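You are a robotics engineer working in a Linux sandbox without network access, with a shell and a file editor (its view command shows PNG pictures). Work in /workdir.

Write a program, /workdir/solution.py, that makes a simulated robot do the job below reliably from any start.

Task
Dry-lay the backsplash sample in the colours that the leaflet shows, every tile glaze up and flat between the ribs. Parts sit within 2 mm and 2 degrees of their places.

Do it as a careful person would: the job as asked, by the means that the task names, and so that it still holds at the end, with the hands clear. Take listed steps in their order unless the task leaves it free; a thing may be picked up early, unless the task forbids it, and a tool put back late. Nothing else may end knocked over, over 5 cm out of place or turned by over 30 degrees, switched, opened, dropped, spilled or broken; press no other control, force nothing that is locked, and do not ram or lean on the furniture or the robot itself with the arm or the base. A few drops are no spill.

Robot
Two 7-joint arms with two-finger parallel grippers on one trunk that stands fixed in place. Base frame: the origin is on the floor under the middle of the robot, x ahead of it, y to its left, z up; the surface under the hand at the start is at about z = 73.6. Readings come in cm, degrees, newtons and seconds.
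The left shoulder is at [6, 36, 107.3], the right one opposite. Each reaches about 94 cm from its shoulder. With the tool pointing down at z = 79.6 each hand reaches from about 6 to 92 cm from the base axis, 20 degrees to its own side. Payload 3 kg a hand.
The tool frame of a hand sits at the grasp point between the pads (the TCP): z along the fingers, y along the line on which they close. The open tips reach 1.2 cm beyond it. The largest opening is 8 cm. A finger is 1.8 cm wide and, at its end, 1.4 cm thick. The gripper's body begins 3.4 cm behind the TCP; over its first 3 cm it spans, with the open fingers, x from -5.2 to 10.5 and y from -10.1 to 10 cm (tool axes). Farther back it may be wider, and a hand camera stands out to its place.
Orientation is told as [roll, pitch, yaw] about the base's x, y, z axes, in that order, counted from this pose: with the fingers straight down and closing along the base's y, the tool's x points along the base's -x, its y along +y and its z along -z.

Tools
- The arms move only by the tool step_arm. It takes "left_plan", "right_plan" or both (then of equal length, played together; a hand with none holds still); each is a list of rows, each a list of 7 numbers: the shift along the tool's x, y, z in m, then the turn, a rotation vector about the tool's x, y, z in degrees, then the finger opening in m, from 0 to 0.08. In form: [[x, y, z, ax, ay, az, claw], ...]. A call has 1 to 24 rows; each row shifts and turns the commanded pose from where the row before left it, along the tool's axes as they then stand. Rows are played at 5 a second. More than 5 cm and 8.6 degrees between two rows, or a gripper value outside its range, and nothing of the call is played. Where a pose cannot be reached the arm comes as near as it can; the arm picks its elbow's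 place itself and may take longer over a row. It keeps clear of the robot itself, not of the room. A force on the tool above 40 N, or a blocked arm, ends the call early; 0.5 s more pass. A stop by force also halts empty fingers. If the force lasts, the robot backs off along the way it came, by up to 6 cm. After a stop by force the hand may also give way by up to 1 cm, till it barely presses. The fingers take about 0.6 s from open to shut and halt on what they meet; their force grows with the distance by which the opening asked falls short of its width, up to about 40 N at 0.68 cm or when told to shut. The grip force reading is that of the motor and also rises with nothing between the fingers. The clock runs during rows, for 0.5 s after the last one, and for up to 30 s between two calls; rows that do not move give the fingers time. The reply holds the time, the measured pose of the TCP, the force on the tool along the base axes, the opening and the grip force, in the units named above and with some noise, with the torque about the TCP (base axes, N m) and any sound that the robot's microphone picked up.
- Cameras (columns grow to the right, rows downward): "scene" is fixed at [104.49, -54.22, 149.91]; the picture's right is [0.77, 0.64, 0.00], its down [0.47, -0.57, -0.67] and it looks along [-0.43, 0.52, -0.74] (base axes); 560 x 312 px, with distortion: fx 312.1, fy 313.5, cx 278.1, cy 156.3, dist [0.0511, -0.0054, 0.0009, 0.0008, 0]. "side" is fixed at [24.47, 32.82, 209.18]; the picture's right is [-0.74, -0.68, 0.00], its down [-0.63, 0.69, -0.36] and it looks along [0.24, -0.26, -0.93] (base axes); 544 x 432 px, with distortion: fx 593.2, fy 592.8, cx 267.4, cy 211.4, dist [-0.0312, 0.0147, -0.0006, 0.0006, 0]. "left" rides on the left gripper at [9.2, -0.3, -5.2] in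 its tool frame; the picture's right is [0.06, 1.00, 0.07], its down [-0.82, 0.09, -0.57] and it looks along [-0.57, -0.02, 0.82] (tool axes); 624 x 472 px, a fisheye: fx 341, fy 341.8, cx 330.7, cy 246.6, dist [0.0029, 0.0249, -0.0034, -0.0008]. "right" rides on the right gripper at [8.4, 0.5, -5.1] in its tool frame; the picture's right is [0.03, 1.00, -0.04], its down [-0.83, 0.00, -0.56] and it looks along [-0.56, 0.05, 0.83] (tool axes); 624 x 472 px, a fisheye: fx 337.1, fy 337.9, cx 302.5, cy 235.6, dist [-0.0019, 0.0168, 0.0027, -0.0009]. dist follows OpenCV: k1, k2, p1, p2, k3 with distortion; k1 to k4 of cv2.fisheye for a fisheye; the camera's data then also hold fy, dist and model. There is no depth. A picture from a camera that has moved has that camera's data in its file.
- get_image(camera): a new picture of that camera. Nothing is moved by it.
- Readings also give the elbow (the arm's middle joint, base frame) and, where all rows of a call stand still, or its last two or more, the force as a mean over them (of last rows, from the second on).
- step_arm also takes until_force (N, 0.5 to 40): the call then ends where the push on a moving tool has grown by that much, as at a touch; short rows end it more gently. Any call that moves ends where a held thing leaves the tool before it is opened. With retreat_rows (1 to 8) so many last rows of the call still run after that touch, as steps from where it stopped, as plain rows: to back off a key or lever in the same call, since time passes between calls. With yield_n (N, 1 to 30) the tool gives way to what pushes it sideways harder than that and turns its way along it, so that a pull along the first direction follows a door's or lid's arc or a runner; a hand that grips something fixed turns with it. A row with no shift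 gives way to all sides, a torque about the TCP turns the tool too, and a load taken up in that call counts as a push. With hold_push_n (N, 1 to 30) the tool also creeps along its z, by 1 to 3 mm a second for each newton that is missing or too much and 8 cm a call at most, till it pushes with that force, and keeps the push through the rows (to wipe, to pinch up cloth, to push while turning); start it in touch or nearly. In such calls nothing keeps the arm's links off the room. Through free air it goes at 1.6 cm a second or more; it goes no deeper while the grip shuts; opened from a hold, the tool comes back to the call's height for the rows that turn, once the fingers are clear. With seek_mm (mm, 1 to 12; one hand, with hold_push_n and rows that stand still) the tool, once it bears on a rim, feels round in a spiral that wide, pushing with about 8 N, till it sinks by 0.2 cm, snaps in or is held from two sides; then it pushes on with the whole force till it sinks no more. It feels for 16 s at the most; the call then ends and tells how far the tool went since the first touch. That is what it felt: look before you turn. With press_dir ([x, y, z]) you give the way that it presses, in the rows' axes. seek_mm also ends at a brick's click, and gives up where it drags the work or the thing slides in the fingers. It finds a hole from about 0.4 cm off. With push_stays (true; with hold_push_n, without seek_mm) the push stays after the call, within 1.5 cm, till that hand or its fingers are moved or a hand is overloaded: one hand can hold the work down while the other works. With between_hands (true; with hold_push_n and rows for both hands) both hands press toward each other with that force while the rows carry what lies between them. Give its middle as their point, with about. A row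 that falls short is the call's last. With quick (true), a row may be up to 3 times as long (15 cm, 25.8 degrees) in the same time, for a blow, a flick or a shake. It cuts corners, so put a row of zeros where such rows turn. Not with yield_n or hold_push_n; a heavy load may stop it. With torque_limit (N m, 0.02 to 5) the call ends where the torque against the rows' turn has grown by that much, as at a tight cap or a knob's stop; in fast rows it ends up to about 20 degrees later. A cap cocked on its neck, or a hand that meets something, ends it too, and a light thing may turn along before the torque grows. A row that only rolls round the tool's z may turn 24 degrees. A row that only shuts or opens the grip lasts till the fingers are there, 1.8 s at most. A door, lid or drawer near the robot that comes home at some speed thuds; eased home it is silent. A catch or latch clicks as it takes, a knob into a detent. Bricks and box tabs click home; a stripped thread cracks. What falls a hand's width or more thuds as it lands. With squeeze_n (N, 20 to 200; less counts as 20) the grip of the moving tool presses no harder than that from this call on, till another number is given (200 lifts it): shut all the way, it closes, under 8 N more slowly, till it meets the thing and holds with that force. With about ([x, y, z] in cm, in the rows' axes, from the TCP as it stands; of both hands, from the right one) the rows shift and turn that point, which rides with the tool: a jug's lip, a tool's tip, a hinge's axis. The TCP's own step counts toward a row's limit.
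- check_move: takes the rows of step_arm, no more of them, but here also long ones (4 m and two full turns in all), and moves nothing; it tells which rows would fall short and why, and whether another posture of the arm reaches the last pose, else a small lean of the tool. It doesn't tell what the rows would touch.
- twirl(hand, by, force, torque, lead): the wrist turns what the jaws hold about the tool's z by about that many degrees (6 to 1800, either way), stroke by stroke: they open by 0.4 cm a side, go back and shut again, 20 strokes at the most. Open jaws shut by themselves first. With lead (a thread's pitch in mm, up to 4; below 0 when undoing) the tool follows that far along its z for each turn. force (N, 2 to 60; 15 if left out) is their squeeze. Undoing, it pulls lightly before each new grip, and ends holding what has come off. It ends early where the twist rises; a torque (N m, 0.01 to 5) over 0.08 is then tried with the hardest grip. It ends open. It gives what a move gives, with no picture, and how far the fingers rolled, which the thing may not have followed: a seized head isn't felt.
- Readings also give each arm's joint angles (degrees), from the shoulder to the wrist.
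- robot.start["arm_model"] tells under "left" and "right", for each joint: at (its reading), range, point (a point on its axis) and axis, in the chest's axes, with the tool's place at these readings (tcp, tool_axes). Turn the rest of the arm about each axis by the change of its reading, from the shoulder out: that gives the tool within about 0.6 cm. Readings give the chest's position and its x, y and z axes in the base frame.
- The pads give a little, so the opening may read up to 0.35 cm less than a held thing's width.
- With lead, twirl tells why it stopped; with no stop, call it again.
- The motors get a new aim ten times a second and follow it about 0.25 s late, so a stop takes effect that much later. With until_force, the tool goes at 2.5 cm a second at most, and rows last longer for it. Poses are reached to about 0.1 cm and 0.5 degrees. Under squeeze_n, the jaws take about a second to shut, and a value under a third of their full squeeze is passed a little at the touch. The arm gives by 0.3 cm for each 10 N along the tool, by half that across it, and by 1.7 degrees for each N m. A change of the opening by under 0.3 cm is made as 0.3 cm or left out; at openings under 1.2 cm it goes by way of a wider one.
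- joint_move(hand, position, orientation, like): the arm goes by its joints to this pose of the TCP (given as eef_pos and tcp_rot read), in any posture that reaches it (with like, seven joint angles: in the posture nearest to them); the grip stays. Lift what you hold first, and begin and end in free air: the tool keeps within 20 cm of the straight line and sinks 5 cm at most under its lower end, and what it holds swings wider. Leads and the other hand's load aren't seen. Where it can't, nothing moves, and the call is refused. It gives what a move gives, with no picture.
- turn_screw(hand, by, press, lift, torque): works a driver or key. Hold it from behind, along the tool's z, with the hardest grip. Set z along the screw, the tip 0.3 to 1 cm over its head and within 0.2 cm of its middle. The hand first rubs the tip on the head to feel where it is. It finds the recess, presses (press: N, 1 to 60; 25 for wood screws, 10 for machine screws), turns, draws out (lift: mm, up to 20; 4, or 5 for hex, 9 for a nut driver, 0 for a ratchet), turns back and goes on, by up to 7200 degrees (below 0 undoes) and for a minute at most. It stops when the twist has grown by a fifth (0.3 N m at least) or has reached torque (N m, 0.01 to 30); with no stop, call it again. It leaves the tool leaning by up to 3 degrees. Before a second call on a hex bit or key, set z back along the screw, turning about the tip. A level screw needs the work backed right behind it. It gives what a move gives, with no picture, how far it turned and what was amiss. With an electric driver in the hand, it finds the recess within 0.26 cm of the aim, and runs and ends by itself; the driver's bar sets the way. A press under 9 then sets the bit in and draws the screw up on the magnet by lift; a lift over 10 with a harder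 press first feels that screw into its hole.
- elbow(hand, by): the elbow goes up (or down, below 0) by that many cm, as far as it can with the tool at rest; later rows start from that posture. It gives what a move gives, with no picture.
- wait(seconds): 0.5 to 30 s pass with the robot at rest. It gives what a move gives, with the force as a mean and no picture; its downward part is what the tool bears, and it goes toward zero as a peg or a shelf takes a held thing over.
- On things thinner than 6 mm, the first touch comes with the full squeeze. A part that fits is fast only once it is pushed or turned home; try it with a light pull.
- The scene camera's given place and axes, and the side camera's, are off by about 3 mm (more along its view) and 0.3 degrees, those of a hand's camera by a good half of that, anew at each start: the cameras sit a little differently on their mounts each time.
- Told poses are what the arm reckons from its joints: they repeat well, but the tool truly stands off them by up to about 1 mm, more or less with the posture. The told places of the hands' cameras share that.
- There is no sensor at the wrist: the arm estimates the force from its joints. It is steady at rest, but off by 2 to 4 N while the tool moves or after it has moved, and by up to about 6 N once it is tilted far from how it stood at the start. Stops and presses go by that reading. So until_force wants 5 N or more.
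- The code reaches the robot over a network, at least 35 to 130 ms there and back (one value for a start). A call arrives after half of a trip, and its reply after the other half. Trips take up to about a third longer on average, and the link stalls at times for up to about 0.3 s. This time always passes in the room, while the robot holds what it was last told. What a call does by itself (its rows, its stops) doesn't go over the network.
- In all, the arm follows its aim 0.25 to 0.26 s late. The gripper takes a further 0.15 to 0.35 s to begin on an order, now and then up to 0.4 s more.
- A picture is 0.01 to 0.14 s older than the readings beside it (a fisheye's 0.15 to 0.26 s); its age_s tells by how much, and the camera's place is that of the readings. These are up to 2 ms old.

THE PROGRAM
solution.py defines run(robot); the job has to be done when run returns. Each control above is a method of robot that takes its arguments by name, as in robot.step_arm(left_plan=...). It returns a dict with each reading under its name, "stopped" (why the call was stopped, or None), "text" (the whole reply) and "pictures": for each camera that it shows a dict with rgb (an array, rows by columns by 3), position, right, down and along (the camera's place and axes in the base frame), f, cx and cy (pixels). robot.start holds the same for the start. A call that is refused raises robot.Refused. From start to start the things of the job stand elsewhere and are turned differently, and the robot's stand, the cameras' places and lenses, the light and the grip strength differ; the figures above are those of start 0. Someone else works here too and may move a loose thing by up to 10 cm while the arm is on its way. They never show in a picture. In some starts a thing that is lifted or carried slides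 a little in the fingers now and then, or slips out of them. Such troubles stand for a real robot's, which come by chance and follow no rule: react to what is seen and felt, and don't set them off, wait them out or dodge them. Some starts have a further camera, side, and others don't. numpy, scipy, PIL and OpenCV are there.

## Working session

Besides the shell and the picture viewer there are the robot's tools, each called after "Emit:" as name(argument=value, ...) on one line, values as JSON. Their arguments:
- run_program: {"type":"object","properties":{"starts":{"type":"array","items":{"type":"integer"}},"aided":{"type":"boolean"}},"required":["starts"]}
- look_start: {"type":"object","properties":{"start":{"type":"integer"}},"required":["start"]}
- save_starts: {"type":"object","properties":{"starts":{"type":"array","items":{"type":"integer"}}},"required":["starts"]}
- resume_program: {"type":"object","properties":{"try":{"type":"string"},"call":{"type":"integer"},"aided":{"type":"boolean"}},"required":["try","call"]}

Start 0 reads:
time_s: 0.0
left_eef_pos: [65.03, 19.45, 102.43]
left_tcp_rot: [0.0, 0.0, 0.0]
left_ft_force: [0.2, 0.6, 0.0]
left_wrist_torque: [-0.05, 0.04, 0.0]
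left_finger_gap: 8.01
left_finger_force: 0.0
left_joint angles: [10.2, 13.6, 5.9, 107.9, -1.6, 58.6, 16.7]
left_elbow: [21.0, 32.39, 136.09]
right_eef_pos: [57.71, -33.36, 108.85]
right_tcp_rot: [0.0, -0.1, 0.0]
right_ft_force: [0.0, -0.1, 0.0]
right_wrist_torque: [0.0, 0.0, 0.0]
right_finger_gap: 8.01
right_finger_force: 0.1
right_joint angles: [0.6, -5.9, 2.3, 122.8, 0.2, 62.9, 2.7]
right_elbow: [11.01, -35.59, 139.61]
chest position: [-0.01, 0.01, 107.31]
chest axes: [[1.0, -0.0002, 0.0], [0.0002, 1.0, 0.0], [0.0, 0.0, 1.0]]
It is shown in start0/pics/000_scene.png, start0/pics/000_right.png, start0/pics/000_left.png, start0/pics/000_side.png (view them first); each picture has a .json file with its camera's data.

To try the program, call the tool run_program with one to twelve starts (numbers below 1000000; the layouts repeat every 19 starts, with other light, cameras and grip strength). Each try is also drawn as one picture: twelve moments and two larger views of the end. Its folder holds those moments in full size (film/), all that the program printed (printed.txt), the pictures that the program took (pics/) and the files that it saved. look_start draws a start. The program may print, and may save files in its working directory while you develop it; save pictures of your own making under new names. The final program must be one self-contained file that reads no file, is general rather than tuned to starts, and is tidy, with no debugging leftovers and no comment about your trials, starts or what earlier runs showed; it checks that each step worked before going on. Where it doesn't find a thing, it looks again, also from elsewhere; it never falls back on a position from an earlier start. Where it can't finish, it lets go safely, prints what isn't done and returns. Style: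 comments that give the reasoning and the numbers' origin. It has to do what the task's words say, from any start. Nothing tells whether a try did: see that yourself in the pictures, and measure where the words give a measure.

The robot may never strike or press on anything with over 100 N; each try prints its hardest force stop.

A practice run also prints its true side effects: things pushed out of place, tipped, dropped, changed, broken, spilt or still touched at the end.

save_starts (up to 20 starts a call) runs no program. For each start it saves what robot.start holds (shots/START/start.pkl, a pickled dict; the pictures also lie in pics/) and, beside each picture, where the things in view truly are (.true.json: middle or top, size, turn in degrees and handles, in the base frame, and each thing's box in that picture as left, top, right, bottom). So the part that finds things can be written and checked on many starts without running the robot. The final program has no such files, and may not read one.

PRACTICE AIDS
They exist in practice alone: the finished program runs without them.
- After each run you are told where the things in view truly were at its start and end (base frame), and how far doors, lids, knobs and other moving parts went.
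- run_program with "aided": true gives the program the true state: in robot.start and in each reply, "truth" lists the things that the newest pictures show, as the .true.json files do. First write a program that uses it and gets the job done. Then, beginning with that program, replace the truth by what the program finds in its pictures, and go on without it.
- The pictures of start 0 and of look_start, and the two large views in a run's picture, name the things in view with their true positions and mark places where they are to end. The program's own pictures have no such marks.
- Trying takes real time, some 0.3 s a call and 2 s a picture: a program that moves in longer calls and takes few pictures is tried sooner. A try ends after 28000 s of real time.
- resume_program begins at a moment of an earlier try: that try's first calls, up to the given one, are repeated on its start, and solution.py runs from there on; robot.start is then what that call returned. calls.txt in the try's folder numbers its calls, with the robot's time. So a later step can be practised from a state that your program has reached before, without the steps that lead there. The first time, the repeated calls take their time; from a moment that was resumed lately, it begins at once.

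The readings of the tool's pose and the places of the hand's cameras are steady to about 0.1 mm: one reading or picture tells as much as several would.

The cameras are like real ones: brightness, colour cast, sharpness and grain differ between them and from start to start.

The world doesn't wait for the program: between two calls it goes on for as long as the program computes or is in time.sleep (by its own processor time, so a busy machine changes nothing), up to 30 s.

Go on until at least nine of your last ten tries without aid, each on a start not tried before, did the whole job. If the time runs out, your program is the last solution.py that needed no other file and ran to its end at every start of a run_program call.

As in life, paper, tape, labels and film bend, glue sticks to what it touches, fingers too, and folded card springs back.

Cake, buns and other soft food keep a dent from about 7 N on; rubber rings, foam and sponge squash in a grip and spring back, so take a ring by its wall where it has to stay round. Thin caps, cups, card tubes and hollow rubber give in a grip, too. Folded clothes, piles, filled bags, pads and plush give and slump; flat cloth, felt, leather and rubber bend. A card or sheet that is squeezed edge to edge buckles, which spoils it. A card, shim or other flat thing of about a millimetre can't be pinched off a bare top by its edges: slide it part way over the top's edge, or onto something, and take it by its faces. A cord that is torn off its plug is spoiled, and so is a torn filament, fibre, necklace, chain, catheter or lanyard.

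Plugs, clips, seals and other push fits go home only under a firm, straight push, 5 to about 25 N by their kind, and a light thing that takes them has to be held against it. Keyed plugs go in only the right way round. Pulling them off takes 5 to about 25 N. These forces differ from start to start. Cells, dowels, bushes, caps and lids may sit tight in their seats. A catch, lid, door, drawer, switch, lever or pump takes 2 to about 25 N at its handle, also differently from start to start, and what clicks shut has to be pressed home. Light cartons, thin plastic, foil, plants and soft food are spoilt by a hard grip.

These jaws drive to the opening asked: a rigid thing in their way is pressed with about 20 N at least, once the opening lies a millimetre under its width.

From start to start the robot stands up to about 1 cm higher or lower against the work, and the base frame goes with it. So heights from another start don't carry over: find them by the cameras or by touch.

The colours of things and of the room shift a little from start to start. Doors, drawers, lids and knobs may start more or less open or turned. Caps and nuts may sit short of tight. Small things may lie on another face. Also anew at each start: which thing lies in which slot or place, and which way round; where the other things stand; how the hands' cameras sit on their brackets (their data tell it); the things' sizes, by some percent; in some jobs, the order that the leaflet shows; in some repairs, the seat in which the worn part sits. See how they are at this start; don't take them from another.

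```bash
cd /workdir; ls -laR . | head -50; for f in start0/pics/*.json; do echo $f; cat $f; echo; done; nproc; python3 -c "import cv2, scipy, numpy; print(cv2.__version__, scipy.__version__, numpy.__version__)"
```

```text
.:
total 16
drwxr-xr-x  4 agent agent 4096 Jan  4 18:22 .
drwxr-xr-x 22 root  root  4096 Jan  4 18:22 ..
drwxr-xr-x  2 agent agent 4096 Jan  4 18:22 pics
drwxr-xr-x  3 agent agent 4096 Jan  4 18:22 start0

./pics:
total 8
drwxr-xr-x 2 agent agent 4096 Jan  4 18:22 .
drwxr-xr-x 4 agent agent 4096 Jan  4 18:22 ..

./start0:
total 12
drwxr-xr-x 3 agent agent 4096 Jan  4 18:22 .
drwxr-xr-x 4 agent agent 4096 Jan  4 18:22 ..
drwxr-xr-x 2 agent agent 4096 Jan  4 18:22 pics

./start0/pics:
total 1504
drwxr-xr-x 2 agent agent   4096 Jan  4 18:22 .
drwxr-xr-x 3 agent agent   4096 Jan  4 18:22 ..
-rw-r--r-- 1 agent agent    274 Jan  1  1970 000_left.json
-rw-r--r-- 1 agent agent 428021 Jan  1  1970 000_left.png
-rw-r--r-- 1 agent agent    272 Jan  1  1970 000_right.json
-rw-r--r-- 1 agent agent 396581 Jan  1  1970 000_right.png
-rw-r--r-- 1 agent agent    274 Jan  1  1970 000_scene.json
-rw-r--r-- 1 agent agent 312173 Jan  1  1970 000_scene.png
-rw-r--r-- 1 agent agent    275 Jan  1  1970 000_side.json
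-rw-r--r-- 1 agent agent 372461 Jan  1  1970 000_side.png
start0/pics/000_left.json
{"position": [55.82, 18.97, 107.73], "right": [-0.0609, 0.9961, -0.065], "down": [0.8168, 0.0873, 0.5702], "along": [0.5735, -0.0184, -0.8189], "f": 341.0, "cx": 330.7, "cy": 246.6, "fy": 341.8, "dist": [0.0029, 0.0249, -0.0034, -0.0008], "model": "fisheye", "age_s": 0.233}
start0/pics/000_right.json
{"position": [49.35, -32.93, 113.87], "right": [-0.0279, 0.9988, 0.0402], "down": [0.8287, 0.0006, 0.5597], "along": [0.559, 0.0489, -0.8278], "f": 337.1, "cx": 302.5, "cy": 235.6, "fy": 337.9, "dist": [-0.0019, 0.0168, 0.0027, -0.0009], "model": "fisheye", "age_s": 0.19}
start0/pics/000_scene.json
{"position": [104.49, -54.22, 149.91], "right": [0.7722, 0.6354, 0.0], "down": [0.4707, -0.572, -0.6717], "along": [-0.4268, 0.5187, -0.7408], "f": 312.1, "cx": 278.1, "cy": 156.3, "fy": 313.5, "dist": [0.0511, -0.0054, 0.0009, 0.0008, 0], "model": "radial", "age_s": 0.048}
start0/pics/000_side.json
{"position": [24.47, 32.82, 209.18], "right": [-0.7369, -0.676, 0.0], "down": [-0.6319, 0.6888, -0.3554], "along": [0.2403, -0.2619, -0.9347], "f": 593.2, "cx": 267.4, "cy": 211.4, "fy": 592.8, "dist": [-0.0312, 0.0147, -0.0006, 0.0006, 0], "model": "radial", "age_s": 0.075}
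2
4.12.0 1.16.1 2.3.5
```

View /workdir/start0/pics/000_scene.png

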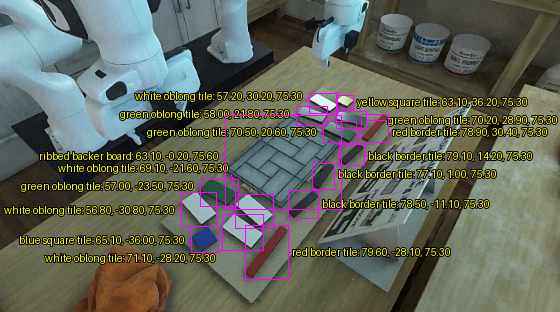

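View /workdir/start0/pics/000_right.png

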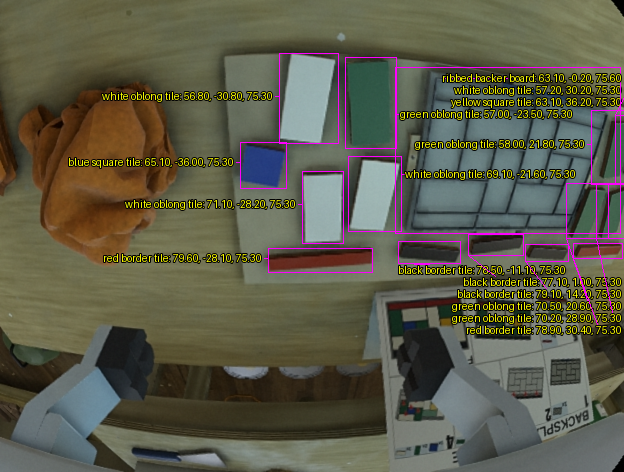

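View /workdir/start0/pics/000_left.png

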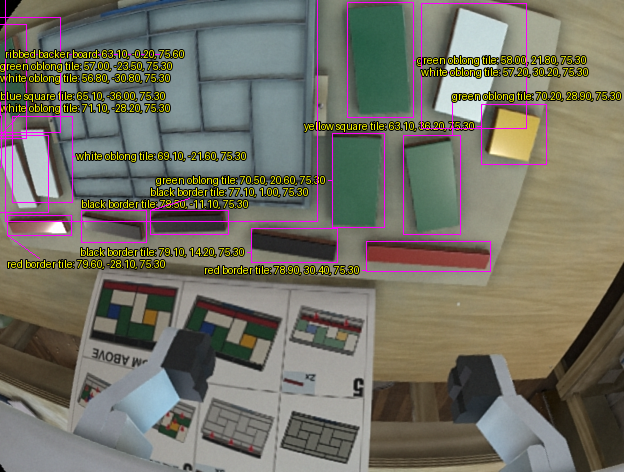

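View /workdir/start0/pics/000_side.png

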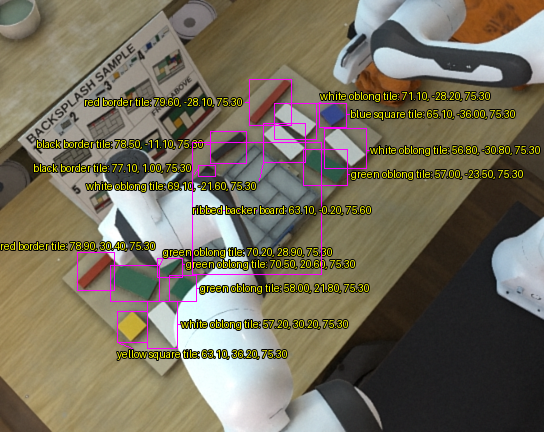

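Emit:
save_starts(starts=[0,1,2,3,4,5,6,7,8,9,10,11,12,13,14,15,16,17,18])

```text
shots/0: start.pkl, pics/000_scene.true.json, pics/000_right.true.json, pics/000_left.true.json, pics/000_side.true.json
shots/1: start.pkl, pics/000_scene.true.json, pics/000_right.true.json, pics/000_left.true.json, pics/000_side.true.json
shots/2: start.pkl, pics/000_scene.true.json, pics/000_right.true.json, pics/000_left.true.json, pics/000_side.true.json
shots/3: start.pkl, pics/000_scene.true.json, pics/000_right.true.json, pics/000_left.true.json, pics/000_side.true.json
shots/4: start.pkl, pics/000_scene.true.json, pics/000_right.true.json, pics/000_left.true.json, pics/000_side.true.json
shots/5: start.pkl, pics/000_scene.true.json, pics/000_right.true.json, pics/000_left.true.json, pics/000_side.true.json
shots/6: start.pkl, pics/000_scene.true.json, pics/000_right.true.json, pics/000_left.true.json, pics/000_side.true.json
shots/7: start.pkl, pics/000_scene.true.json, pics/000_right.true.json, pics/000_left.true.json, pics/000_side.true.json
shots/8: start.pkl, pics/000_scene.true.json, pics/000_right.true.json, pics/000_left.true.json, pics/000_side.true.json
shots/9: start.pkl, pics/000_scene.true.json, pics/000_right.true.json, pics/000_left.true.json, pics/000_side.true.json
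shots/10: start.pkl, pics/000_scene.true.json, pics/000_right.true.json, pics/000_left.true.json, pics/000_side.true.json
shots/11: start.pkl, pics/000_scene.true.json, pics/000_right.true.json, pics/000_left.true.json, pics/000_side.true.json
shots/12: start.pkl, pics/000_scene.true.json, pics/000_right.true.json, pics/000_left.true.json, pics/000_side.true.json
shots/13: start.pkl, pics/000_scene.true.json, pics/000_right.true.json, pics/000_left.true.json, pics/000_side.true.json
shots/14: start.pkl, pics/000_scene.true.json, pics/000_right.true.json, pics/000_left.true.json, pics/000_side.true.json
shots/15: start.pkl, pics/000_scene.true.json, pics/000_right.true.json, pics/000_left.true.json, pics/000_side.true.json
shots/16: start.pkl, pics/000_scene.true.json, pics/000_right.true.json, pics/000_left.true.json, pics/000_side.true.json
shots/17: start.pkl, pics/000_scene.true.json, pics/000_right.true.json, pics/000_left.true.json, pics/000_side.true.json
shots/18: start.pkl, pics/000_scene.true.json, pics/000_right.true.json, pics/000_left.true.json, pics/000_side.true.json
```

```bash
cd /workdir; ls shots/0 shots/0/pics; cat shots/0/pics/000_scene.true.json; python3 -c "
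import pickle
d=pickle.load(open('shots/0/start.pkl','rb'))
for k,v in d.items():
    if k=='pictures':
        for c,p in v.items(): print(c,{a:(b if a!='rgb' else b.shape) for a,b in p.items()})
    else: print(k,v)
"
```

```text
shots/0:
pics
start.pkl

shots/0/pics:
000_left.json
000_left.png
000_left.true.json
000_right.json
000_right.png
000_right.true.json
000_scene.json
000_scene.png
000_scene.true.json
000_side.json
000_side.png
000_side.true.json
{"time_s": 0.0, "things": [{"name": "black border tile", "centre": [78.5, -11.1, 75.3], "size": [10.0, 2.3, 1.2], "yaw": -96.0, "tilt": 0, "foot_top_z": [74.8, 75.9], "box": [288, 190, 318, 218]}, {"name": "black border tile", "centre": [77.1, 1.0, 75.3], "size": [10.0, 2.3, 1.2], "yaw": -83.0, "tilt": 0, "foot_top_z": [74.8, 75.9], "box": [312, 163, 334, 189]}, {"name": "black border tile", "centre": [79.1, 14.2, 75.3], "size": [10.0, 2.3, 1.2], "yaw": -95.0, "tilt": 0, "foot_top_z": [74.8, 75.9], "box": [339, 144, 364, 165]}, {"name": "green oblong tile", "centre": [70.5, 20.6, 75.3], "size": [10.0, 4.9, 1.2], "yaw": -177.0, "tilt": 0, "foot_top_z": [74.8, 75.9], "box": [323, 121, 356, 143]}, {"name": "white oblong tile", "centre": [71.1, -28.2, 75.3], "size": [10.0, 4.9, 1.2], "yaw": -177.0, "tilt": 0, "foot_top_z": [74.8, 75.9], "box": [222, 214, 263, 250]}, {"name": "yellow square tile", "centre": [63.1, 36.2, 75.3], "size": [4.9, 4.9, 1.2], "yaw": 90.0, "tilt": 0, "foot_top_z": [74.8, 75.9], "box": [336, 95, 353, 109]}, {"name": "white oblong tile", "centre": [56.8, -30.8, 75.3], "size": [10.0, 4.9, 1.2], "yaw": 173.0, "tilt": 0, "foot_top_z": [74.8, 75.9], "box": [181, 192, 216, 226]}, {"name": "green oblong tile", "centre": [58.0, 21.8, 75.3], "size": [10.0, 4.9, 1.2], "yaw": -170.0, "tilt": 0, "foot_top_z": [74.8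, 75.9], "box": [296, 106, 327, 125]}, {"name": "white oblong tile", "centre": [57.2, 30.2, 75.3], "size": [10.0, 4.9, 1.2], "yaw": 175.0, "tilt": 0, "foot_top_z": [74.8, 75.9], "box": [309, 93, 337, 113]}, {"name": "green oblong tile", "centre": [70.2, 28.9, 75.3], "size": [10.0, 4.9, 1.2], "yaw": 18.0, "tilt": 0, "foot_top_z": [74.8, 75.9], "box": [336, 111, 366, 128]}, {"name": "blue square tile", "centre": [65.1, -36.0, 75.3], "size": [4.9, 4.9, 1.2], "yaw": -12.0, "tilt": 0, "foot_top_z": [74.8, 75.9], "box": [191, 226, 218, 252]}, {"name": "green oblong tile", "centre": [57.0, -23.5, 75.3], "size": [10.0, 4.9, 1.2], "yaw": -172.0, "tilt": 0, "foot_top_z": [74.8, 75.9], "box": [200, 179, 238, 206]}, {"name": "white oblong tile", "centre": [69.1, -21.6, 75.3], "size": [10.0, 4.9, 1.2], "yaw": 176.0, "tilt": 0, "foot_top_z": [74.8, 75.9], "box": [235, 194, 273, 228]}, {"name": "red border tile", "centre": [79.6, -28.1, 75.3], "size": [15.2, 2.3, 1.2], "yaw": 95.0, "tilt": 0, "foot_top_z": [74.8, 75.9], "box": [245, 225, 288, 279]}, {"name": "red border tile", "centre": [78.9, 30.4, 75.3], "size": [15.2, 2.3, 1.2], "yaw": 91.0, "tilt": 0, "foot_top_z": [74.8, 75.9], "box": [361, 114, 388, 142]}, {"name": "ribbed backer board", "centre": [63.1, -0.2, 75.6], "size": [32.4, 22.0, 1.7], "yaw": -89.0, "tilt": 0, "foot_top_z": [74.8, 76.5], "box": [225, 115, 341, 209]}]}stopped None
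text time_s: 0.0
left_eef_pos: [65.03, 19.45, 102.43]
left_tcp_rot: [0.0, 0.0, 0.0]
left_ft_force: [0.2, 0.6, 0.0]
left_wrist_torque: [-0.05, 0.04, 0.0]
left_finger_gap: 8.01
left_finger_force: 0.0
left_joint angles: [10.2, 13.6, 5.9, 107.9, -1.6, 58.6, 16.7]
left_elbow: [21.0, 32.39, 136.09]
right_eef_pos: [57.71, -33.36, 108.85]
right_tcp_rot: [0.0, -0.1, 0.0]
right_ft_force: [0.0, -0.1, 0.0]
right_wrist_torque: [0.0, 0.0, 0.0]
right_finger_gap: 8.01
right_finger_force: 0.1
right_joint angles: [0.6, -5.9, 2.3, 122.8, 0.2, 62.9, 2.7]
right_elbow: [11.01, -35.59, 139.61]
chest position: [-0.01, 0.01, 107.31]
chest axes: [[1.0, -0.0002, 0.0], [0.0002, 1.0, 0.0], [0.0, 0.0, 1.0]]
time_s 0.0
left_eef_pos [65.03, 19.45, 102.43]
left_tcp_rot [0.0, 0.0, 0.0]
left_ft_force [0.2, 0.6, 0.0]
left_wrist_torque [-0.05, 0.04, 0.0]
left_finger_gap 8.01
left_finger_force 0.0
left_joint angles [10.2, 13.6, 5.9, 107.9, -1.6, 58.6, 16.7]
left_elbow [21.0, 32.39, 136.09]
right_eef_pos [57.71, -33.36, 108.85]
right_tcp_rot [0.0, -0.1, 0.0]
right_ft_force [0.0, -0.1, 0.0]
right_wrist_torque [0.0, 0.0, 0.0]
right_finger_gap 8.01
right_finger_force 0.1
right_joint angles [0.6, -5.9, 2.3, 122.8, 0.2, 62.9, 2.7]
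right_elbow [11.01, -35.59, 139.61]
chest position [-0.01, 0.01, 107.31]
chest axes [[1.0, -0.0002, 0.0], [0.0002, 1.0, 0.0], [0.0, 0.0, 1.0]]
scene {'position': array([104.49, -54.22, 149.91]), 'right': array([0.7722, 0.6354, 0.    ]), 'down': array([ 0.4707, -0.572 , -0.6717]), 'along': array([-0.4268,  0.5187, -0.7408]), 'f': 312.1, 'cx': 278.1, 'cy': 156.3, 'fy': 313.5, 'dist': array([ 0.0511, -0.0054,  0.0009,  0.0008,  0.    ]), 'model': 'radial', 'age_s': 0.048, 'rgb': (312, 560, 3)}
right {'position': array([ 49.35, -32.93, 113.87]), 'right': array([-0.0279,  0.9988,  0.0402]), 'down': array([8.287e-01, 6.000e-04, 5.597e-01]), 'along': array([ 0.559 ,  0.0489, -0.8278]), 'f': 337.1, 'cx': 302.5, 'cy': 235.6, 'fy': 337.9, 'dist': array([-0.0019,  0.0168,  0.0027, -0.0009]), 'model': 'fisheye', 'age_s': 0.19, 'rgb': (472, 624, 3)}
left {'position': array([ 55.82,  18.97, 107.73]), 'right': array([-0.0609,  0.9961, -0.065 ]), 'down': array([0.8168, 0.0873, 0.5702]), 'along': array([ 0.5735, -0.0184, -0.8189]), 'f': 341.0, 'cx': 330.7, 'cy': 246.6, 'fy': 341.8, 'dist': array([ 0.0029,  0.0249, -0.0034, -0.0008]), 'model': 'fisheye', 'age_s': 0.233, 'rgb': (472, 624, 3)}
side {'position': array([ 24.47,  32.82, 209.18]), 'right': array([-0.7369, -0.676 ,  0.    ]), 'down': array([-0.6319,  0.6888, -0.3554]), 'along': array([ 0.2403, -0.2619, -0.9347]), 'f': 593.2, 'cx': 267.4, 'cy': 211.4, 'fy': 592.8, 'dist': array([-0.0312,  0.0147, -0.0006,  0.0006,  0.    ]), 'model': 'radial', 'age_s': 0.075, 'rgb': (432, 544, 3)}
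arm_model {'left': {'at': [10.18, 13.59, 5.88, 107.86, -1.6, 58.63, 16.75], 'range': [[-164.0, 164.0], [-99.0, 99.0], [-164.0, 164.0], [6.0, 174.0], [-164.0, 164.0], [-33.0, 179.0], [-209.0, 119.0]], 'point': [[6.0, 36.0, 0.0], [6.0, 36.0, 0.0], [13.31, 34.69, 30.72], [21.01, 32.45, 28.79], [56.59, 22.0, 15.84], [56.59, 22.0, 15.84], [65.01, 19.46, 5.14]], 'axis': [[0.0, 0.0, -1.0], [0.1767, 0.9843, 0.0], [-0.2313, 0.0415, -0.972], [0.2737, 0.9615, -0.0241], [-0.8177, 0.2458, 0.5206], [0.2877, 0.9577, -0.0002], [0.0001, 0.0002, 1.0]], 'slides': [False, False, False, False, False, False, False], 'tcp': [65.01, 19.46, -4.86], 'tool_axes': [[-1.0, -0.0004, 0.0001], [-0.0004, 1.0, -0.0002], [-0.0001, -0.0002, -1.0]]}, 'right': {'at': [0.56, -5.87, 2.32, 122.81, 0.2, 62.94, 2.75], 'range': [[-164.0, 164.0], [-99.0, 99.0], [-164.0, 164.0], [6.0, 174.0], [-164.0, 164.0], [-33.0, 179.0], [-209.0, 119.0]], 'point': [[6.0, -36.0, 0.0], [6.0, -36.0, 0.0], [2.77, -36.03, 31.43], [10.97, -35.62, 32.28], [48.89, -33.76, 22.23], [48.89, -33.76, 22.23], [57.7, -33.35, 11.55]], 'axis': [[0.0, 0.0, 1.0], [-0.0098, 1.0, 0.0], [-0.1022, -0.001, 0.9948], [-0.05, 0.9987, -0.0041], [0.8904, 0.0427, -0.4531], [-0.0483, 0.9988, -0.0009], [0.002, -0.0008, -1.0]], 'slides': [False, False, False, False, False, False, False], 'tcp': [57.72, -33.35, 1.55], 'tool_axes': [[-1.0, -0.0004, -0.002], [-0.0004, 1.0, -0.0008], [0.002, -0.0008, -1.0]]}}
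```

```bash
cd /workdir; mkdir -p tmp; python3 -c "
import cv2,numpy as np
for cam,nc in [('scene',3),('left',3),('right',3),('side',3)]:
    ims=[cv2.imread(f'shots/{i}/pics/000_{cam}.png') for i in range(19)]
    print(cam,[im.shape[:2] for im in ims])
    H,W=ims[0].shape[:2]
    ims=[cv2.resize(im,(W,H)) for im in ims]
    for i,im in enumerate(ims): cv2.putText(im,str(i),(5,20),0,0.7,(0,255,255),2)
    n=12 if cam=='scene' else 9
    for k in range(0,19,n):
        s=ims[k:k+n]
        while len(s)%nc: s.append(np.zeros_like(ims[0]))
        cv2.imwrite(f'tmp/m_{cam}_{k}.png',np.vstack([np.hstack(s[j:j+nc]) for j in range(0,len(s),nc)]))
"; ls tmp
```

```text
scene [(312, 560), (312, 560), (312, 560), (312, 560), (312, 560), (312, 560), (312, 560), (312, 560), (312, 560), (312, 560), (312, 560), (312, 560), (312, 560), (312, 560), (312, 560), (312, 560), (312, 560), (312, 560), (312, 560)]
left [(472, 624), (472, 624), (472, 624), (472, 624), (472, 624), (472, 624), (472, 624), (472, 624), (472, 624), (472, 624), (472, 624), (472, 624), (472, 624), (472, 624), (472, 624), (472, 624), (472, 624), (472, 624), (472, 624)]
right [(472, 624), (472, 624), (472, 624), (472, 624), (472, 624), (472, 624), (472, 624), (472, 624), (472, 624), (472, 624), (472, 624), (472, 624), (472, 624), (472, 624), (472, 624), (472, 624), (472, 624), (472, 624), (472, 624)]
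side [(432, 544), (432, 544), (432, 544), (432, 544), (432, 544), (432, 544), (432, 544), (432, 544), (432, 544), (432, 544), (432, 544), (432, 544), (432, 544), (432, 544), (432, 544), (432, 544), (432, 544), (432, 544), (432, 544)]
m_left_0.png
m_left_18.png
m_left_9.png
m_right_0.png
m_right_18.png
m_right_9.png
m_scene_0.png
m_scene_12.png
m_side_0.png
m_side_18.png
m_side_9.png
```

View /workdir/tmp/m_scene_0.png

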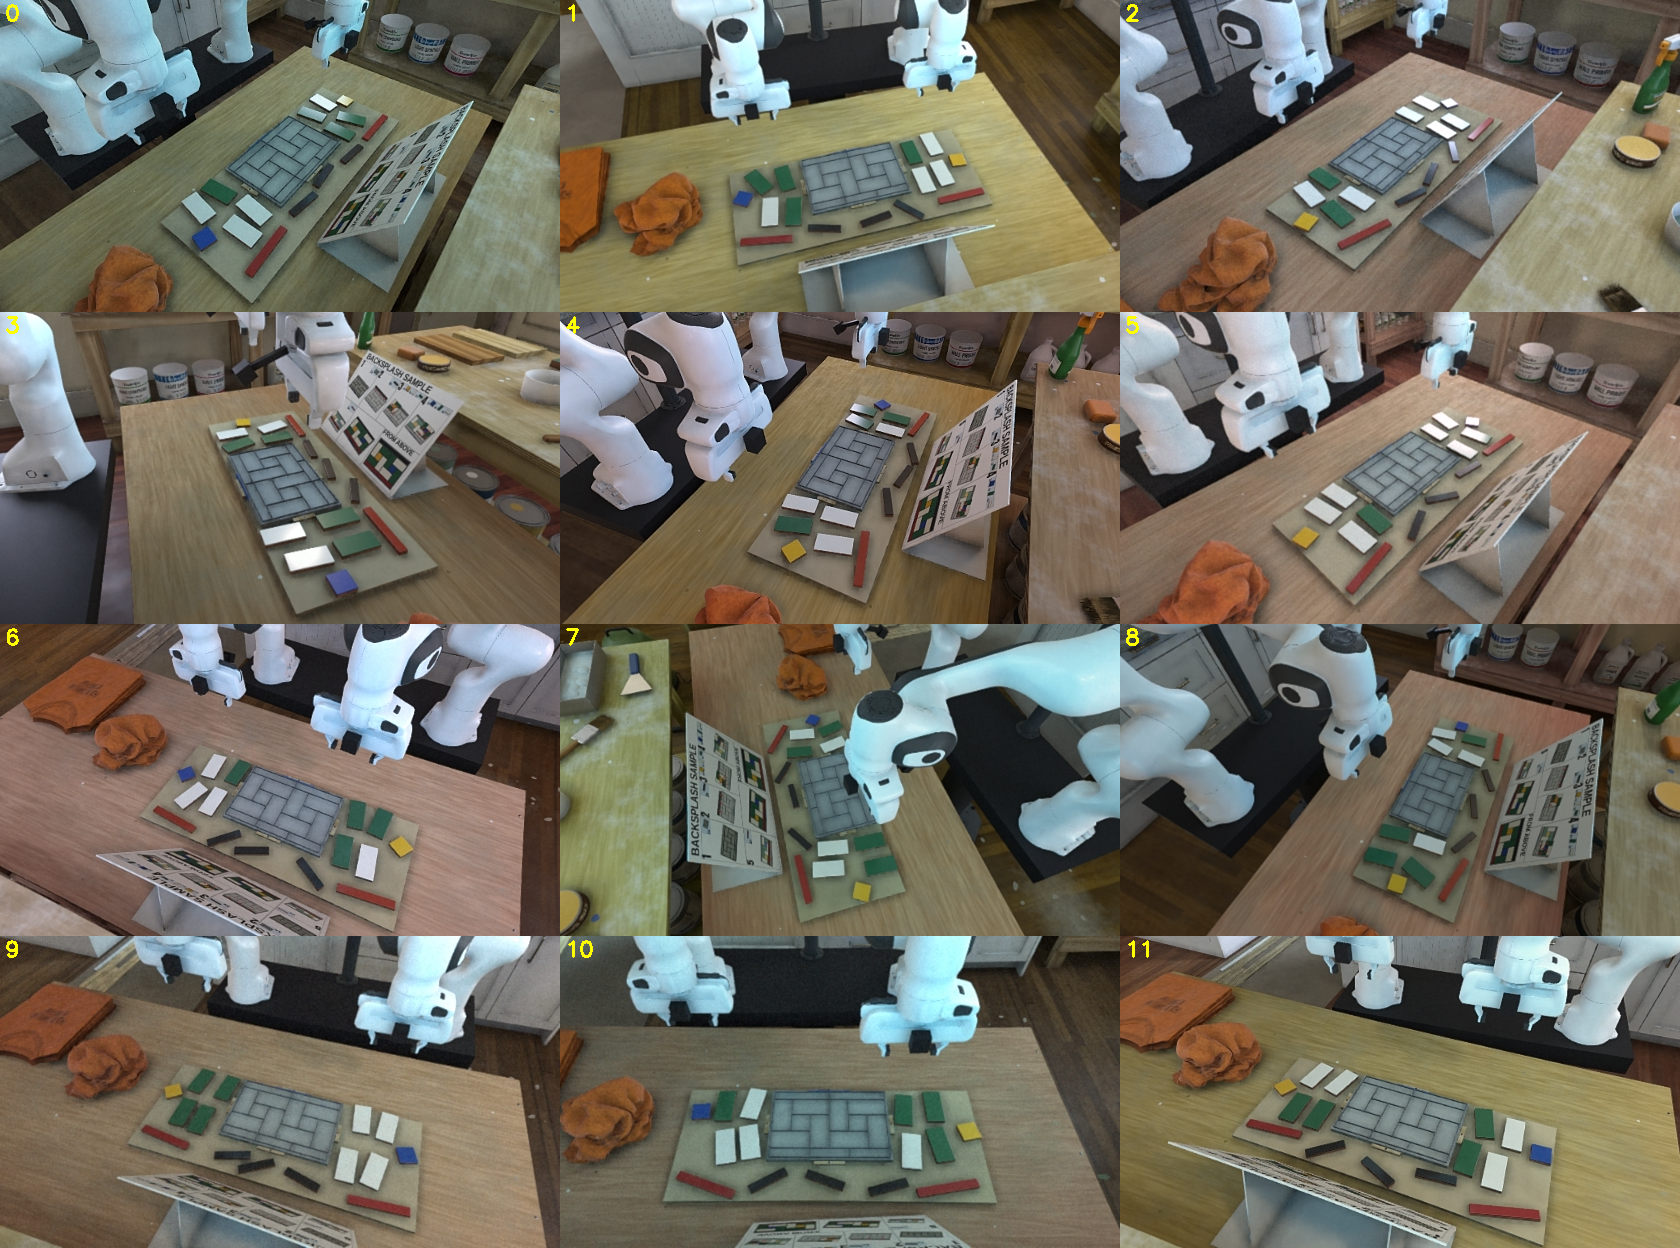

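View /workdir/tmp/m_left_0.png

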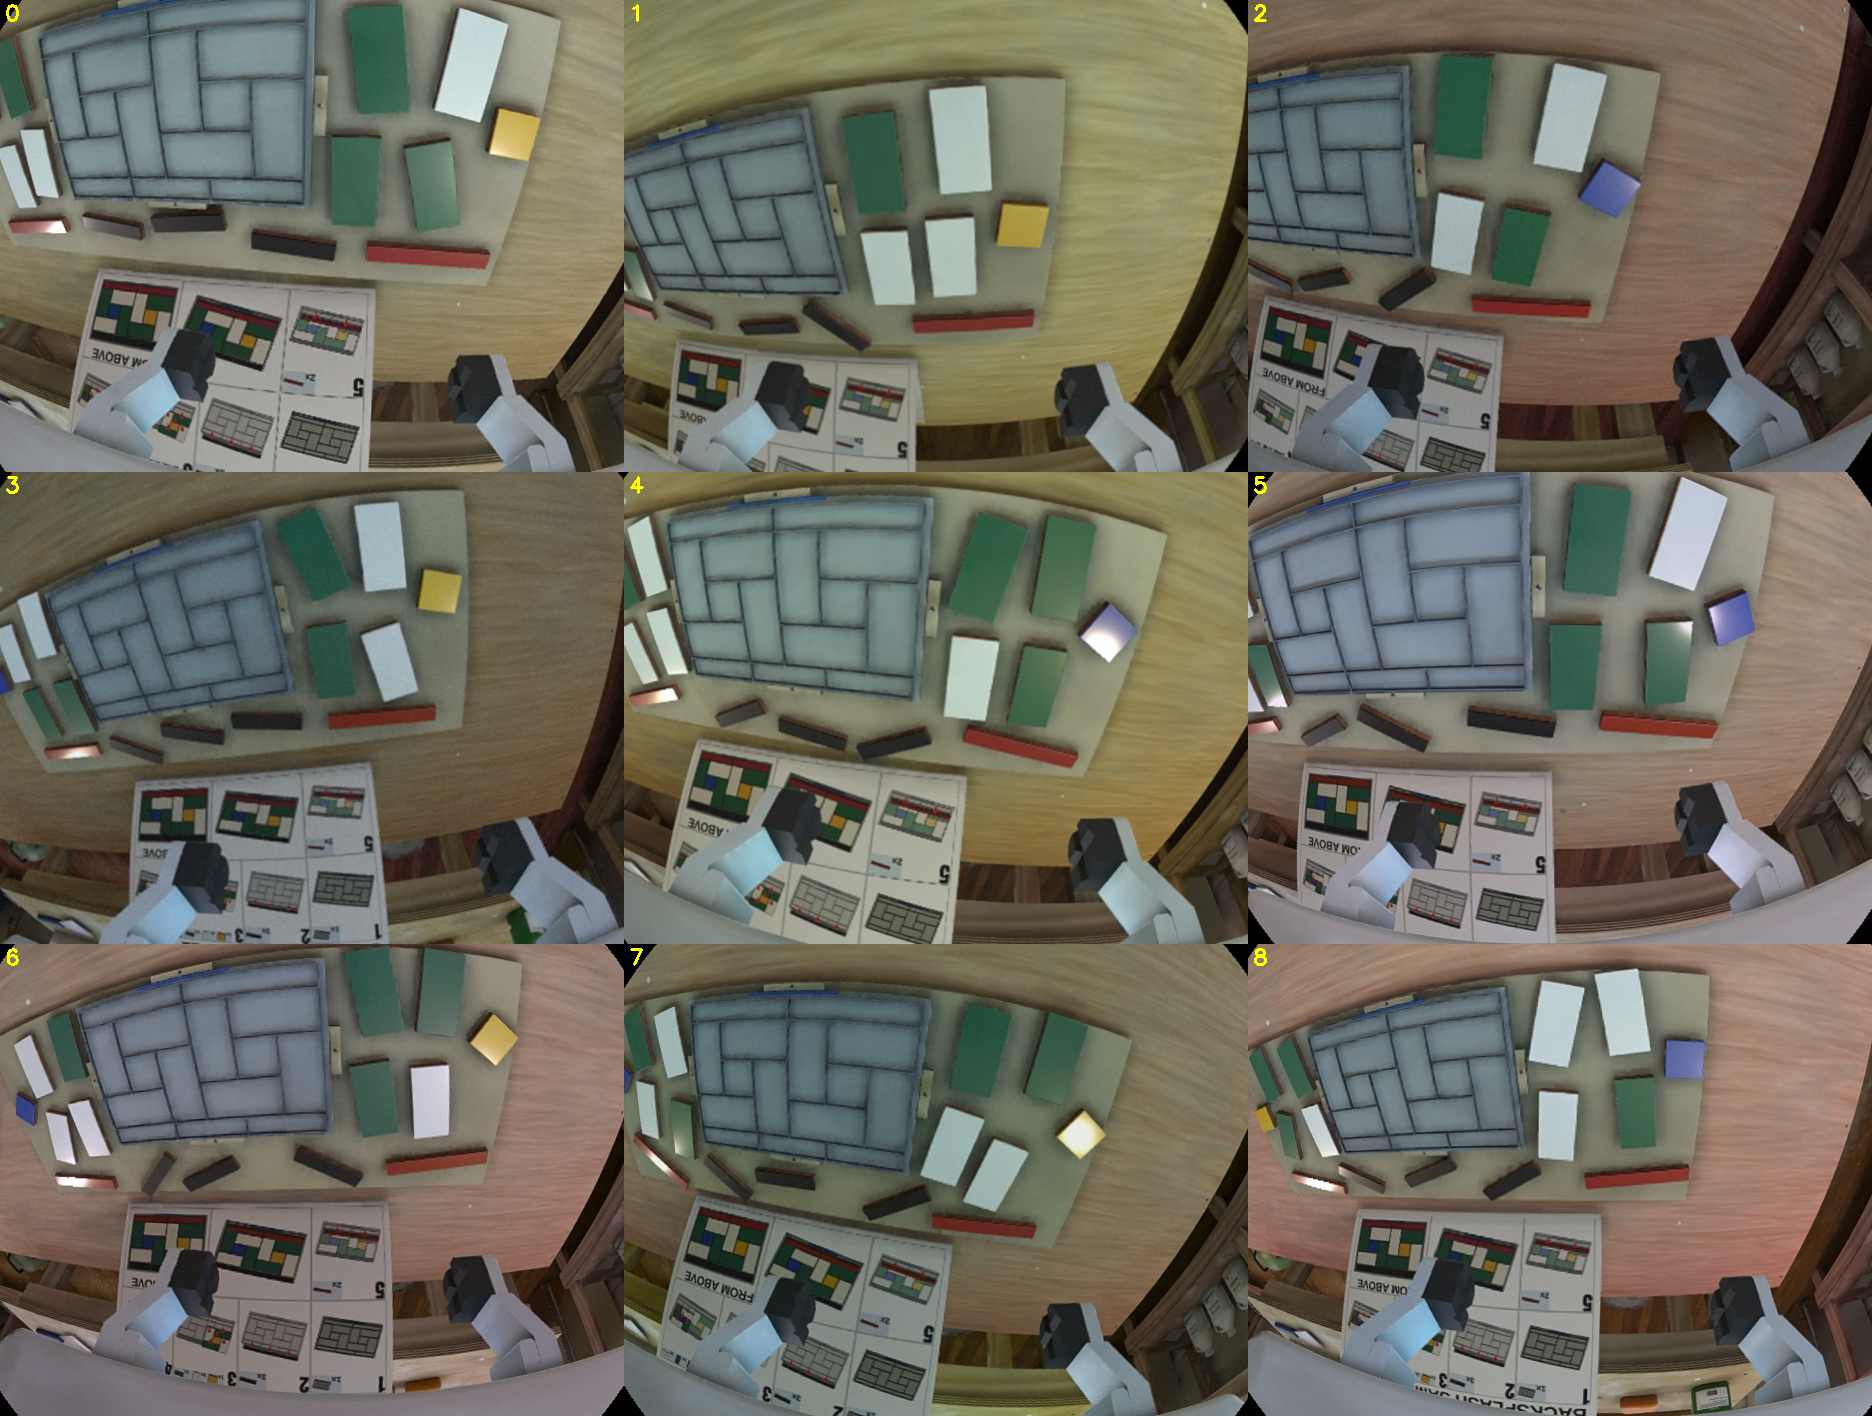

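View /workdir/tmp/m_left_9.png

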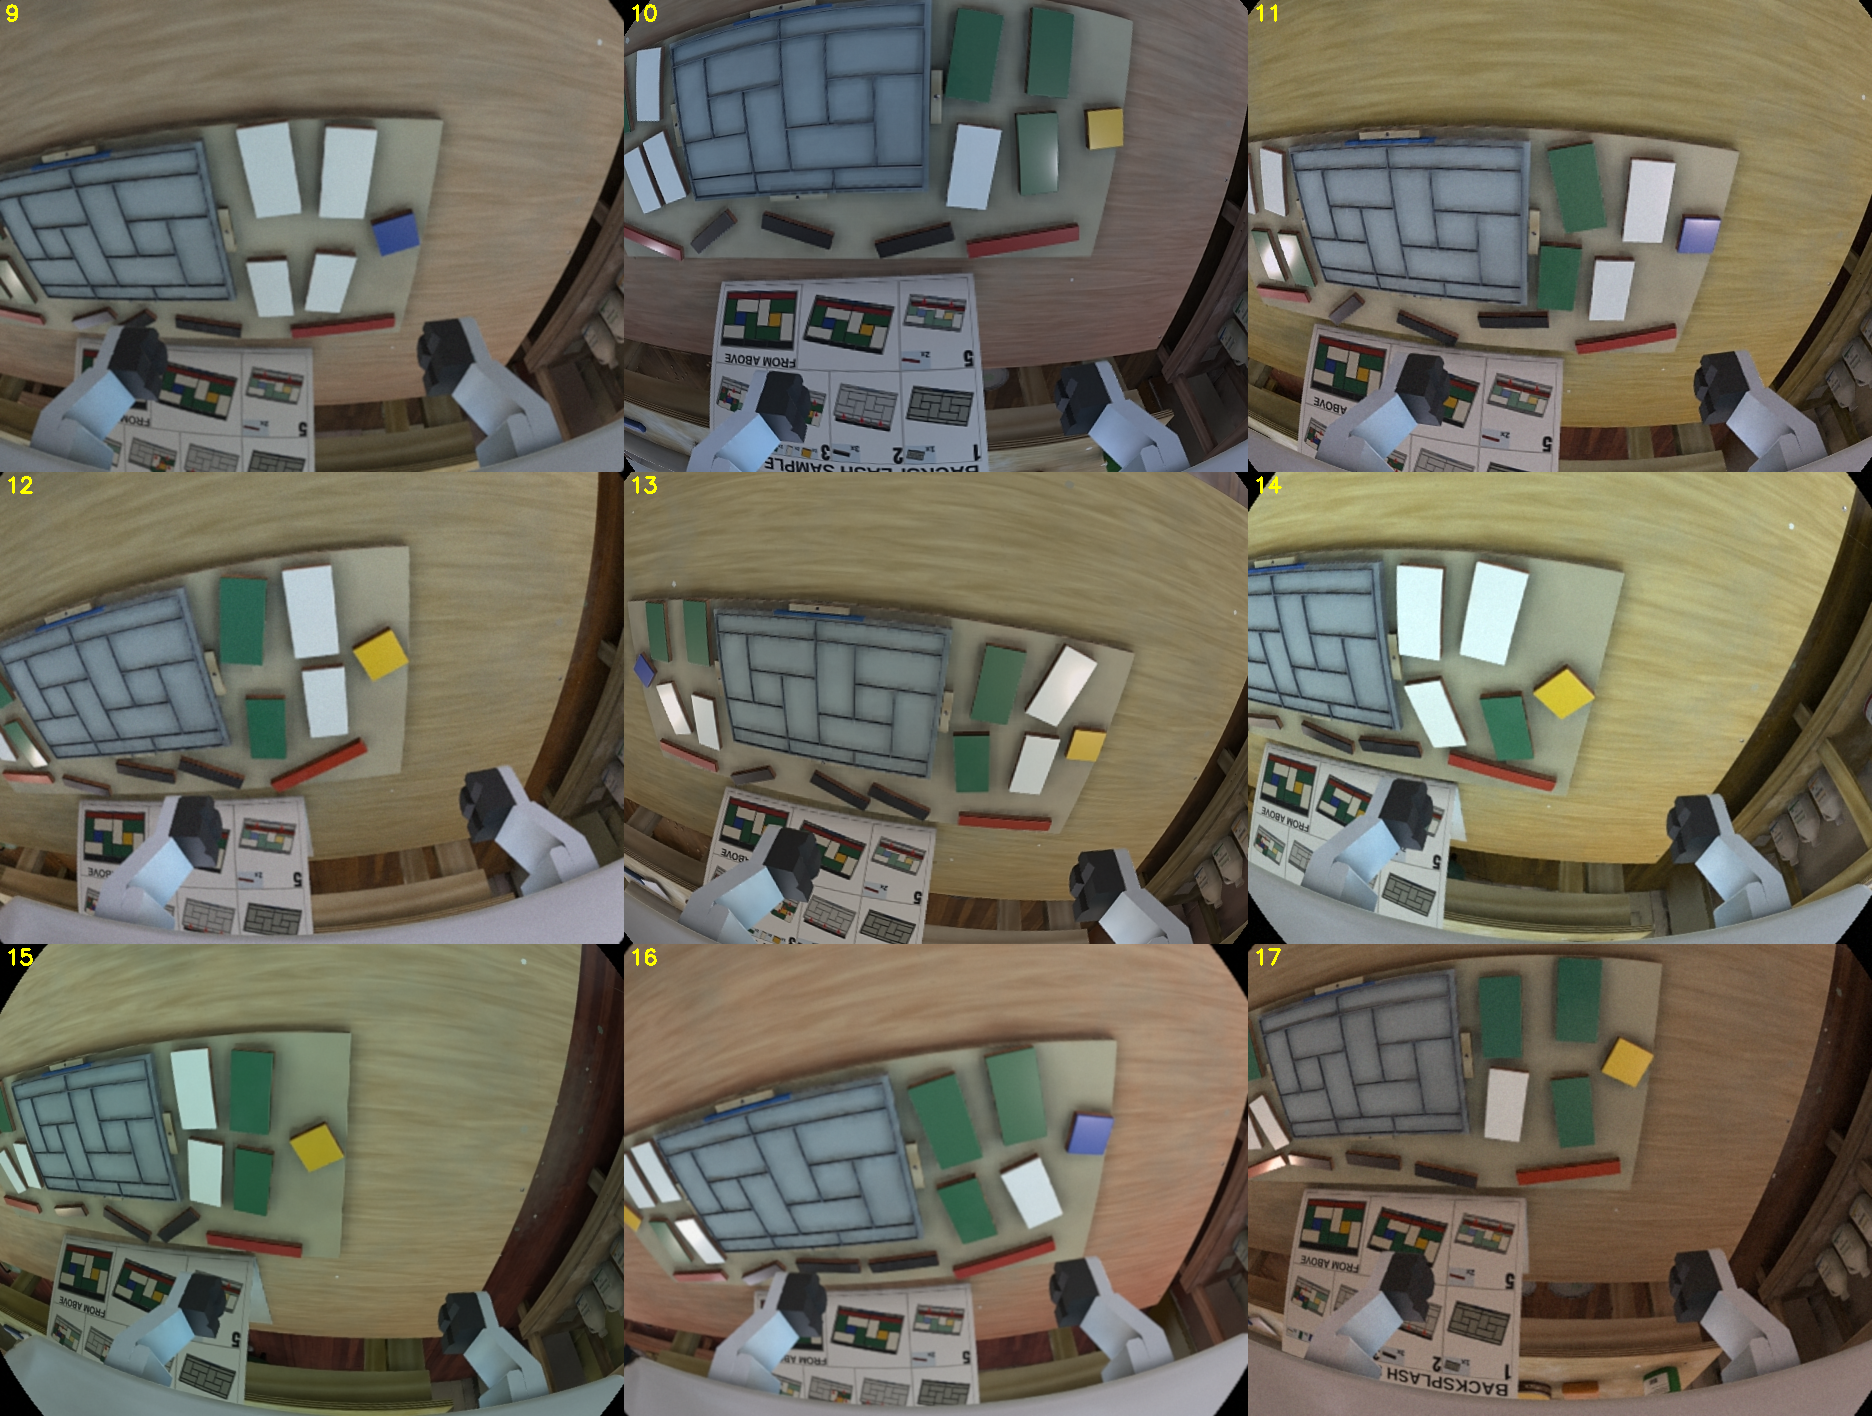

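```bash
cd /workdir; cat > tmp/tr.py <<'E'
import json,glob,pickle,collections
def truth(i):
    T={}
    for f in glob.glob(f'/workdir/shots/{i}/pics/*.true.json'):
        for t in json.load(open(f))['things']:
            T[(t['name'],tuple(t['centre']))]=t
    return list(T.values())
if __name__=='__main__':
  for i in range(19):
    T=truth(i)
    d=pickle.load(open(f'shots/{i}/start.pkl','rb'))
    b=[t for t in T if 'board' in t['name']][0]
    c=collections.Counter((t['name'].replace(' tile',''),tuple(t['size'])) for t in T if t is not b)
    print(i,len(T),b['centre'],b['size'],b['yaw'],b['foot_top_z'],d['left_eef_pos'],d['right_eef_pos'],set(t['tilt'] for t in T))
    print('   ',' '.join(f"{n}x{k[0]}{k[1]}" for k,n in sorted(c.items())))
E
python3 tmp/tr.py
```

```text
0 16 [63.1, -0.2, 75.6] [32.4, 22.0, 1.7] -89.0 [74.8, 76.5] [65.03, 19.45, 102.43] [57.71, -33.36, 108.85] {0}
    3xblack border(10.0, 2.3, 1.2) 1xblue square(4.9, 4.9, 1.2) 4xgreen oblong(10.0, 4.9, 1.2) 2xred border(15.2, 2.3, 1.2) 4xwhite oblong(10.0, 4.9, 1.2) 1xyellow square(4.9, 4.9, 1.2)
1 16 [63.5, -0.8, 76.2] [31.2, 21.3, 1.7] -87.0 [75.3, 77.0] [56.02, 25.49, 100.96] [56.9, -26.96, 101.35] {0}
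    3xblack border(9.7, 2.2, 1.1) 1xblue square(4.7, 4.7, 1.1) 4xgreen oblong(9.7, 4.7, 1.1) 2xred border(14.7, 2.2, 1.1) 4xwhite oblong(9.7, 4.7, 1.1) 1xyellow square(4.7, 4.7, 1.1)
2 16 [63.5, 2.2, 76.4] [31.8, 21.6, 1.7] -96.0 [75.6, 77.3] [60.75, 30.87, 103.13] [52.37, -22.65, 103.16] {0}
    3xblack border(9.8, 2.2, 1.2) 1xblue square(4.8, 4.8, 1.2) 4xgreen oblong(9.8, 4.8, 1.2) 2xred border(14.9, 2.2, 1.2) 4xwhite oblong(9.8, 4.8, 1.2) 1xyellow square(4.8, 4.8, 1.2)
3 16 [59.9, 14.0, 75.0] [30.1, 20.5, 1.6] -86.0 [74.2, 75.8] [57.58, 34.74, 106.9] [56.03, -9.73, 107.44] {0}
    3xblack border(9.3, 2.1, 1.1) 1xblue square(4.5, 4.5, 1.1) 4xgreen oblong(9.3, 4.5, 1.1) 2xred border(14.1, 2.1, 1.1) 4xwhite oblong(9.3, 4.5, 1.1) 1xyellow square(4.5, 4.5, 1.1)
4 16 [59.5, -6.6, 76.4] [31.3, 21.3, 1.7] -92.0 [75.6, 77.3] [58.05, 12.77, 103.04] [48.61, -38.02, 103.3] {0}
    3xblack border(9.7, 2.2, 1.2) 1xblue square(4.7, 4.7, 1.2) 4xgreen oblong(9.7, 4.7, 1.2) 2xred border(14.7, 2.2, 1.2) 4xwhite oblong(9.7, 4.7, 1.2) 1xyellow square(4.7, 4.7, 1.2)
5 16 [63.8, 0.9, 75.5] [31.1, 21.2, 1.7] -95.0 [74.7, 76.4] [65.18, 18.0, 98.93] [59.11, -30.19, 103.69] {0}
    3xblack border(9.6, 2.2, 1.1) 1xblue square(4.7, 4.7, 1.1) 4xgreen oblong(9.6, 4.7, 1.1) 2xred border(14.6, 2.2, 1.1) 4xwhite oblong(9.6, 4.7, 1.1) 1xyellow square(4.7, 4.7, 1.1)
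6 16 [62.6, 0.6, 76.0] [30.7, 20.9, 1.6] -87.0 [75.2, 76.8] [59.73, 16.08, 106.4] [53.37, -26.83, 100.12] {0}
    3xblack border(9.5, 2.2, 1.1) 1xblue square(4.6, 4.6, 1.1) 4xgreen oblong(9.5, 4.6, 1.1) 2xred border(14.4, 2.2, 1.1) 4xwhite oblong(9.5, 4.6, 1.1) 1xyellow square(4.6, 4.6, 1.1)
7 16 [64.9, 0.5, 76.7] [30.5, 20.7, 1.6] -95.0 [75.9, 77.6] [63.63, 18.97, 106.07] [50.28, -23.84, 108.41] {0}
    3xblack border(9.4, 2.1, 1.1) 1xblue square(4.6, 4.6, 1.1) 4xgreen oblong(9.4, 4.6, 1.1) 2xred border(14.3, 2.1, 1.1) 4xwhite oblong(9.4, 4.6, 1.1) 1xyellow square(4.6, 4.6, 1.1)
8 16 [63.9, 1.2, 74.9] [30.3, 20.6, 1.6] -86.0 [74.1, 75.8] [57.66, 25.51, 107.65] [53.11, -18.83, 106.99] {0}
    3xblack border(9.4, 2.1, 1.1) 1xblue square(4.6, 4.6, 1.1) 4xgreen oblong(9.4, 4.6, 1.1) 2xred border(14.2, 2.1, 1.1) 4xwhite oblong(9.4, 4.6, 1.1) 1xyellow square(4.6, 4.6, 1.1)
9 16 [62.4, -2.7, 76.8] [30.4, 20.7, 1.6] -90.0 [76.0, 77.6] [49.76, 20.8, 100.59] [54.95, -29.16, 110.0] {0}
    3xblack border(9.4, 2.1, 1.1) 1xblue square(4.6, 4.6, 1.1) 4xgreen oblong(9.4, 4.6, 1.1) 2xred border(14.3, 2.1, 1.1) 4xwhite oblong(9.4, 4.6, 1.1) 1xyellow square(4.6, 4.6, 1.1)Traceback (most recent call last):
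  File "/workdir/tmp/tr.py", line 12, in <module>
    b=[t for t in T if 'board' in t['name']][0]
      ~~~~~~~~~~~~~~~~~~~~~~~~~~~~~~~~~~~~~~^^^
IndexError: list index out of range
```

```bash
cd /workdir; python3 - <<'E'
import sys; sys.path.insert(0,'tmp')
from tr import *
for i in range(10,19):
    T=truth(i)
    d=pickle.load(open(f'shots/{i}/start.pkl','rb'))
    bb=[t for t in T if 'tile' not in t['name']]
    print(i,len(T),[(b['name'],b['centre'],b['size'],b['yaw'],b['foot_top_z']) for b in bb],d['left_eef_pos'],d['right_eef_pos'],set(t['tilt'] for t in T), [t['size'] for t in T if 'red' in t['name']][:1])
E
python3 -c "
import cv2
im=cv2.imread('shots/0/pics/000_left.png')
cv2.imwrite('tmp/a.png',cv2.resize(im[::-1,::-1],None,fx=2.5,fy=2.5,interpolation=cv2.INTER_CUBIC))"
```

```text
Traceback (most recent call last):
  File "<stdin>", line 7, in <module>
KeyError: 'size'
```

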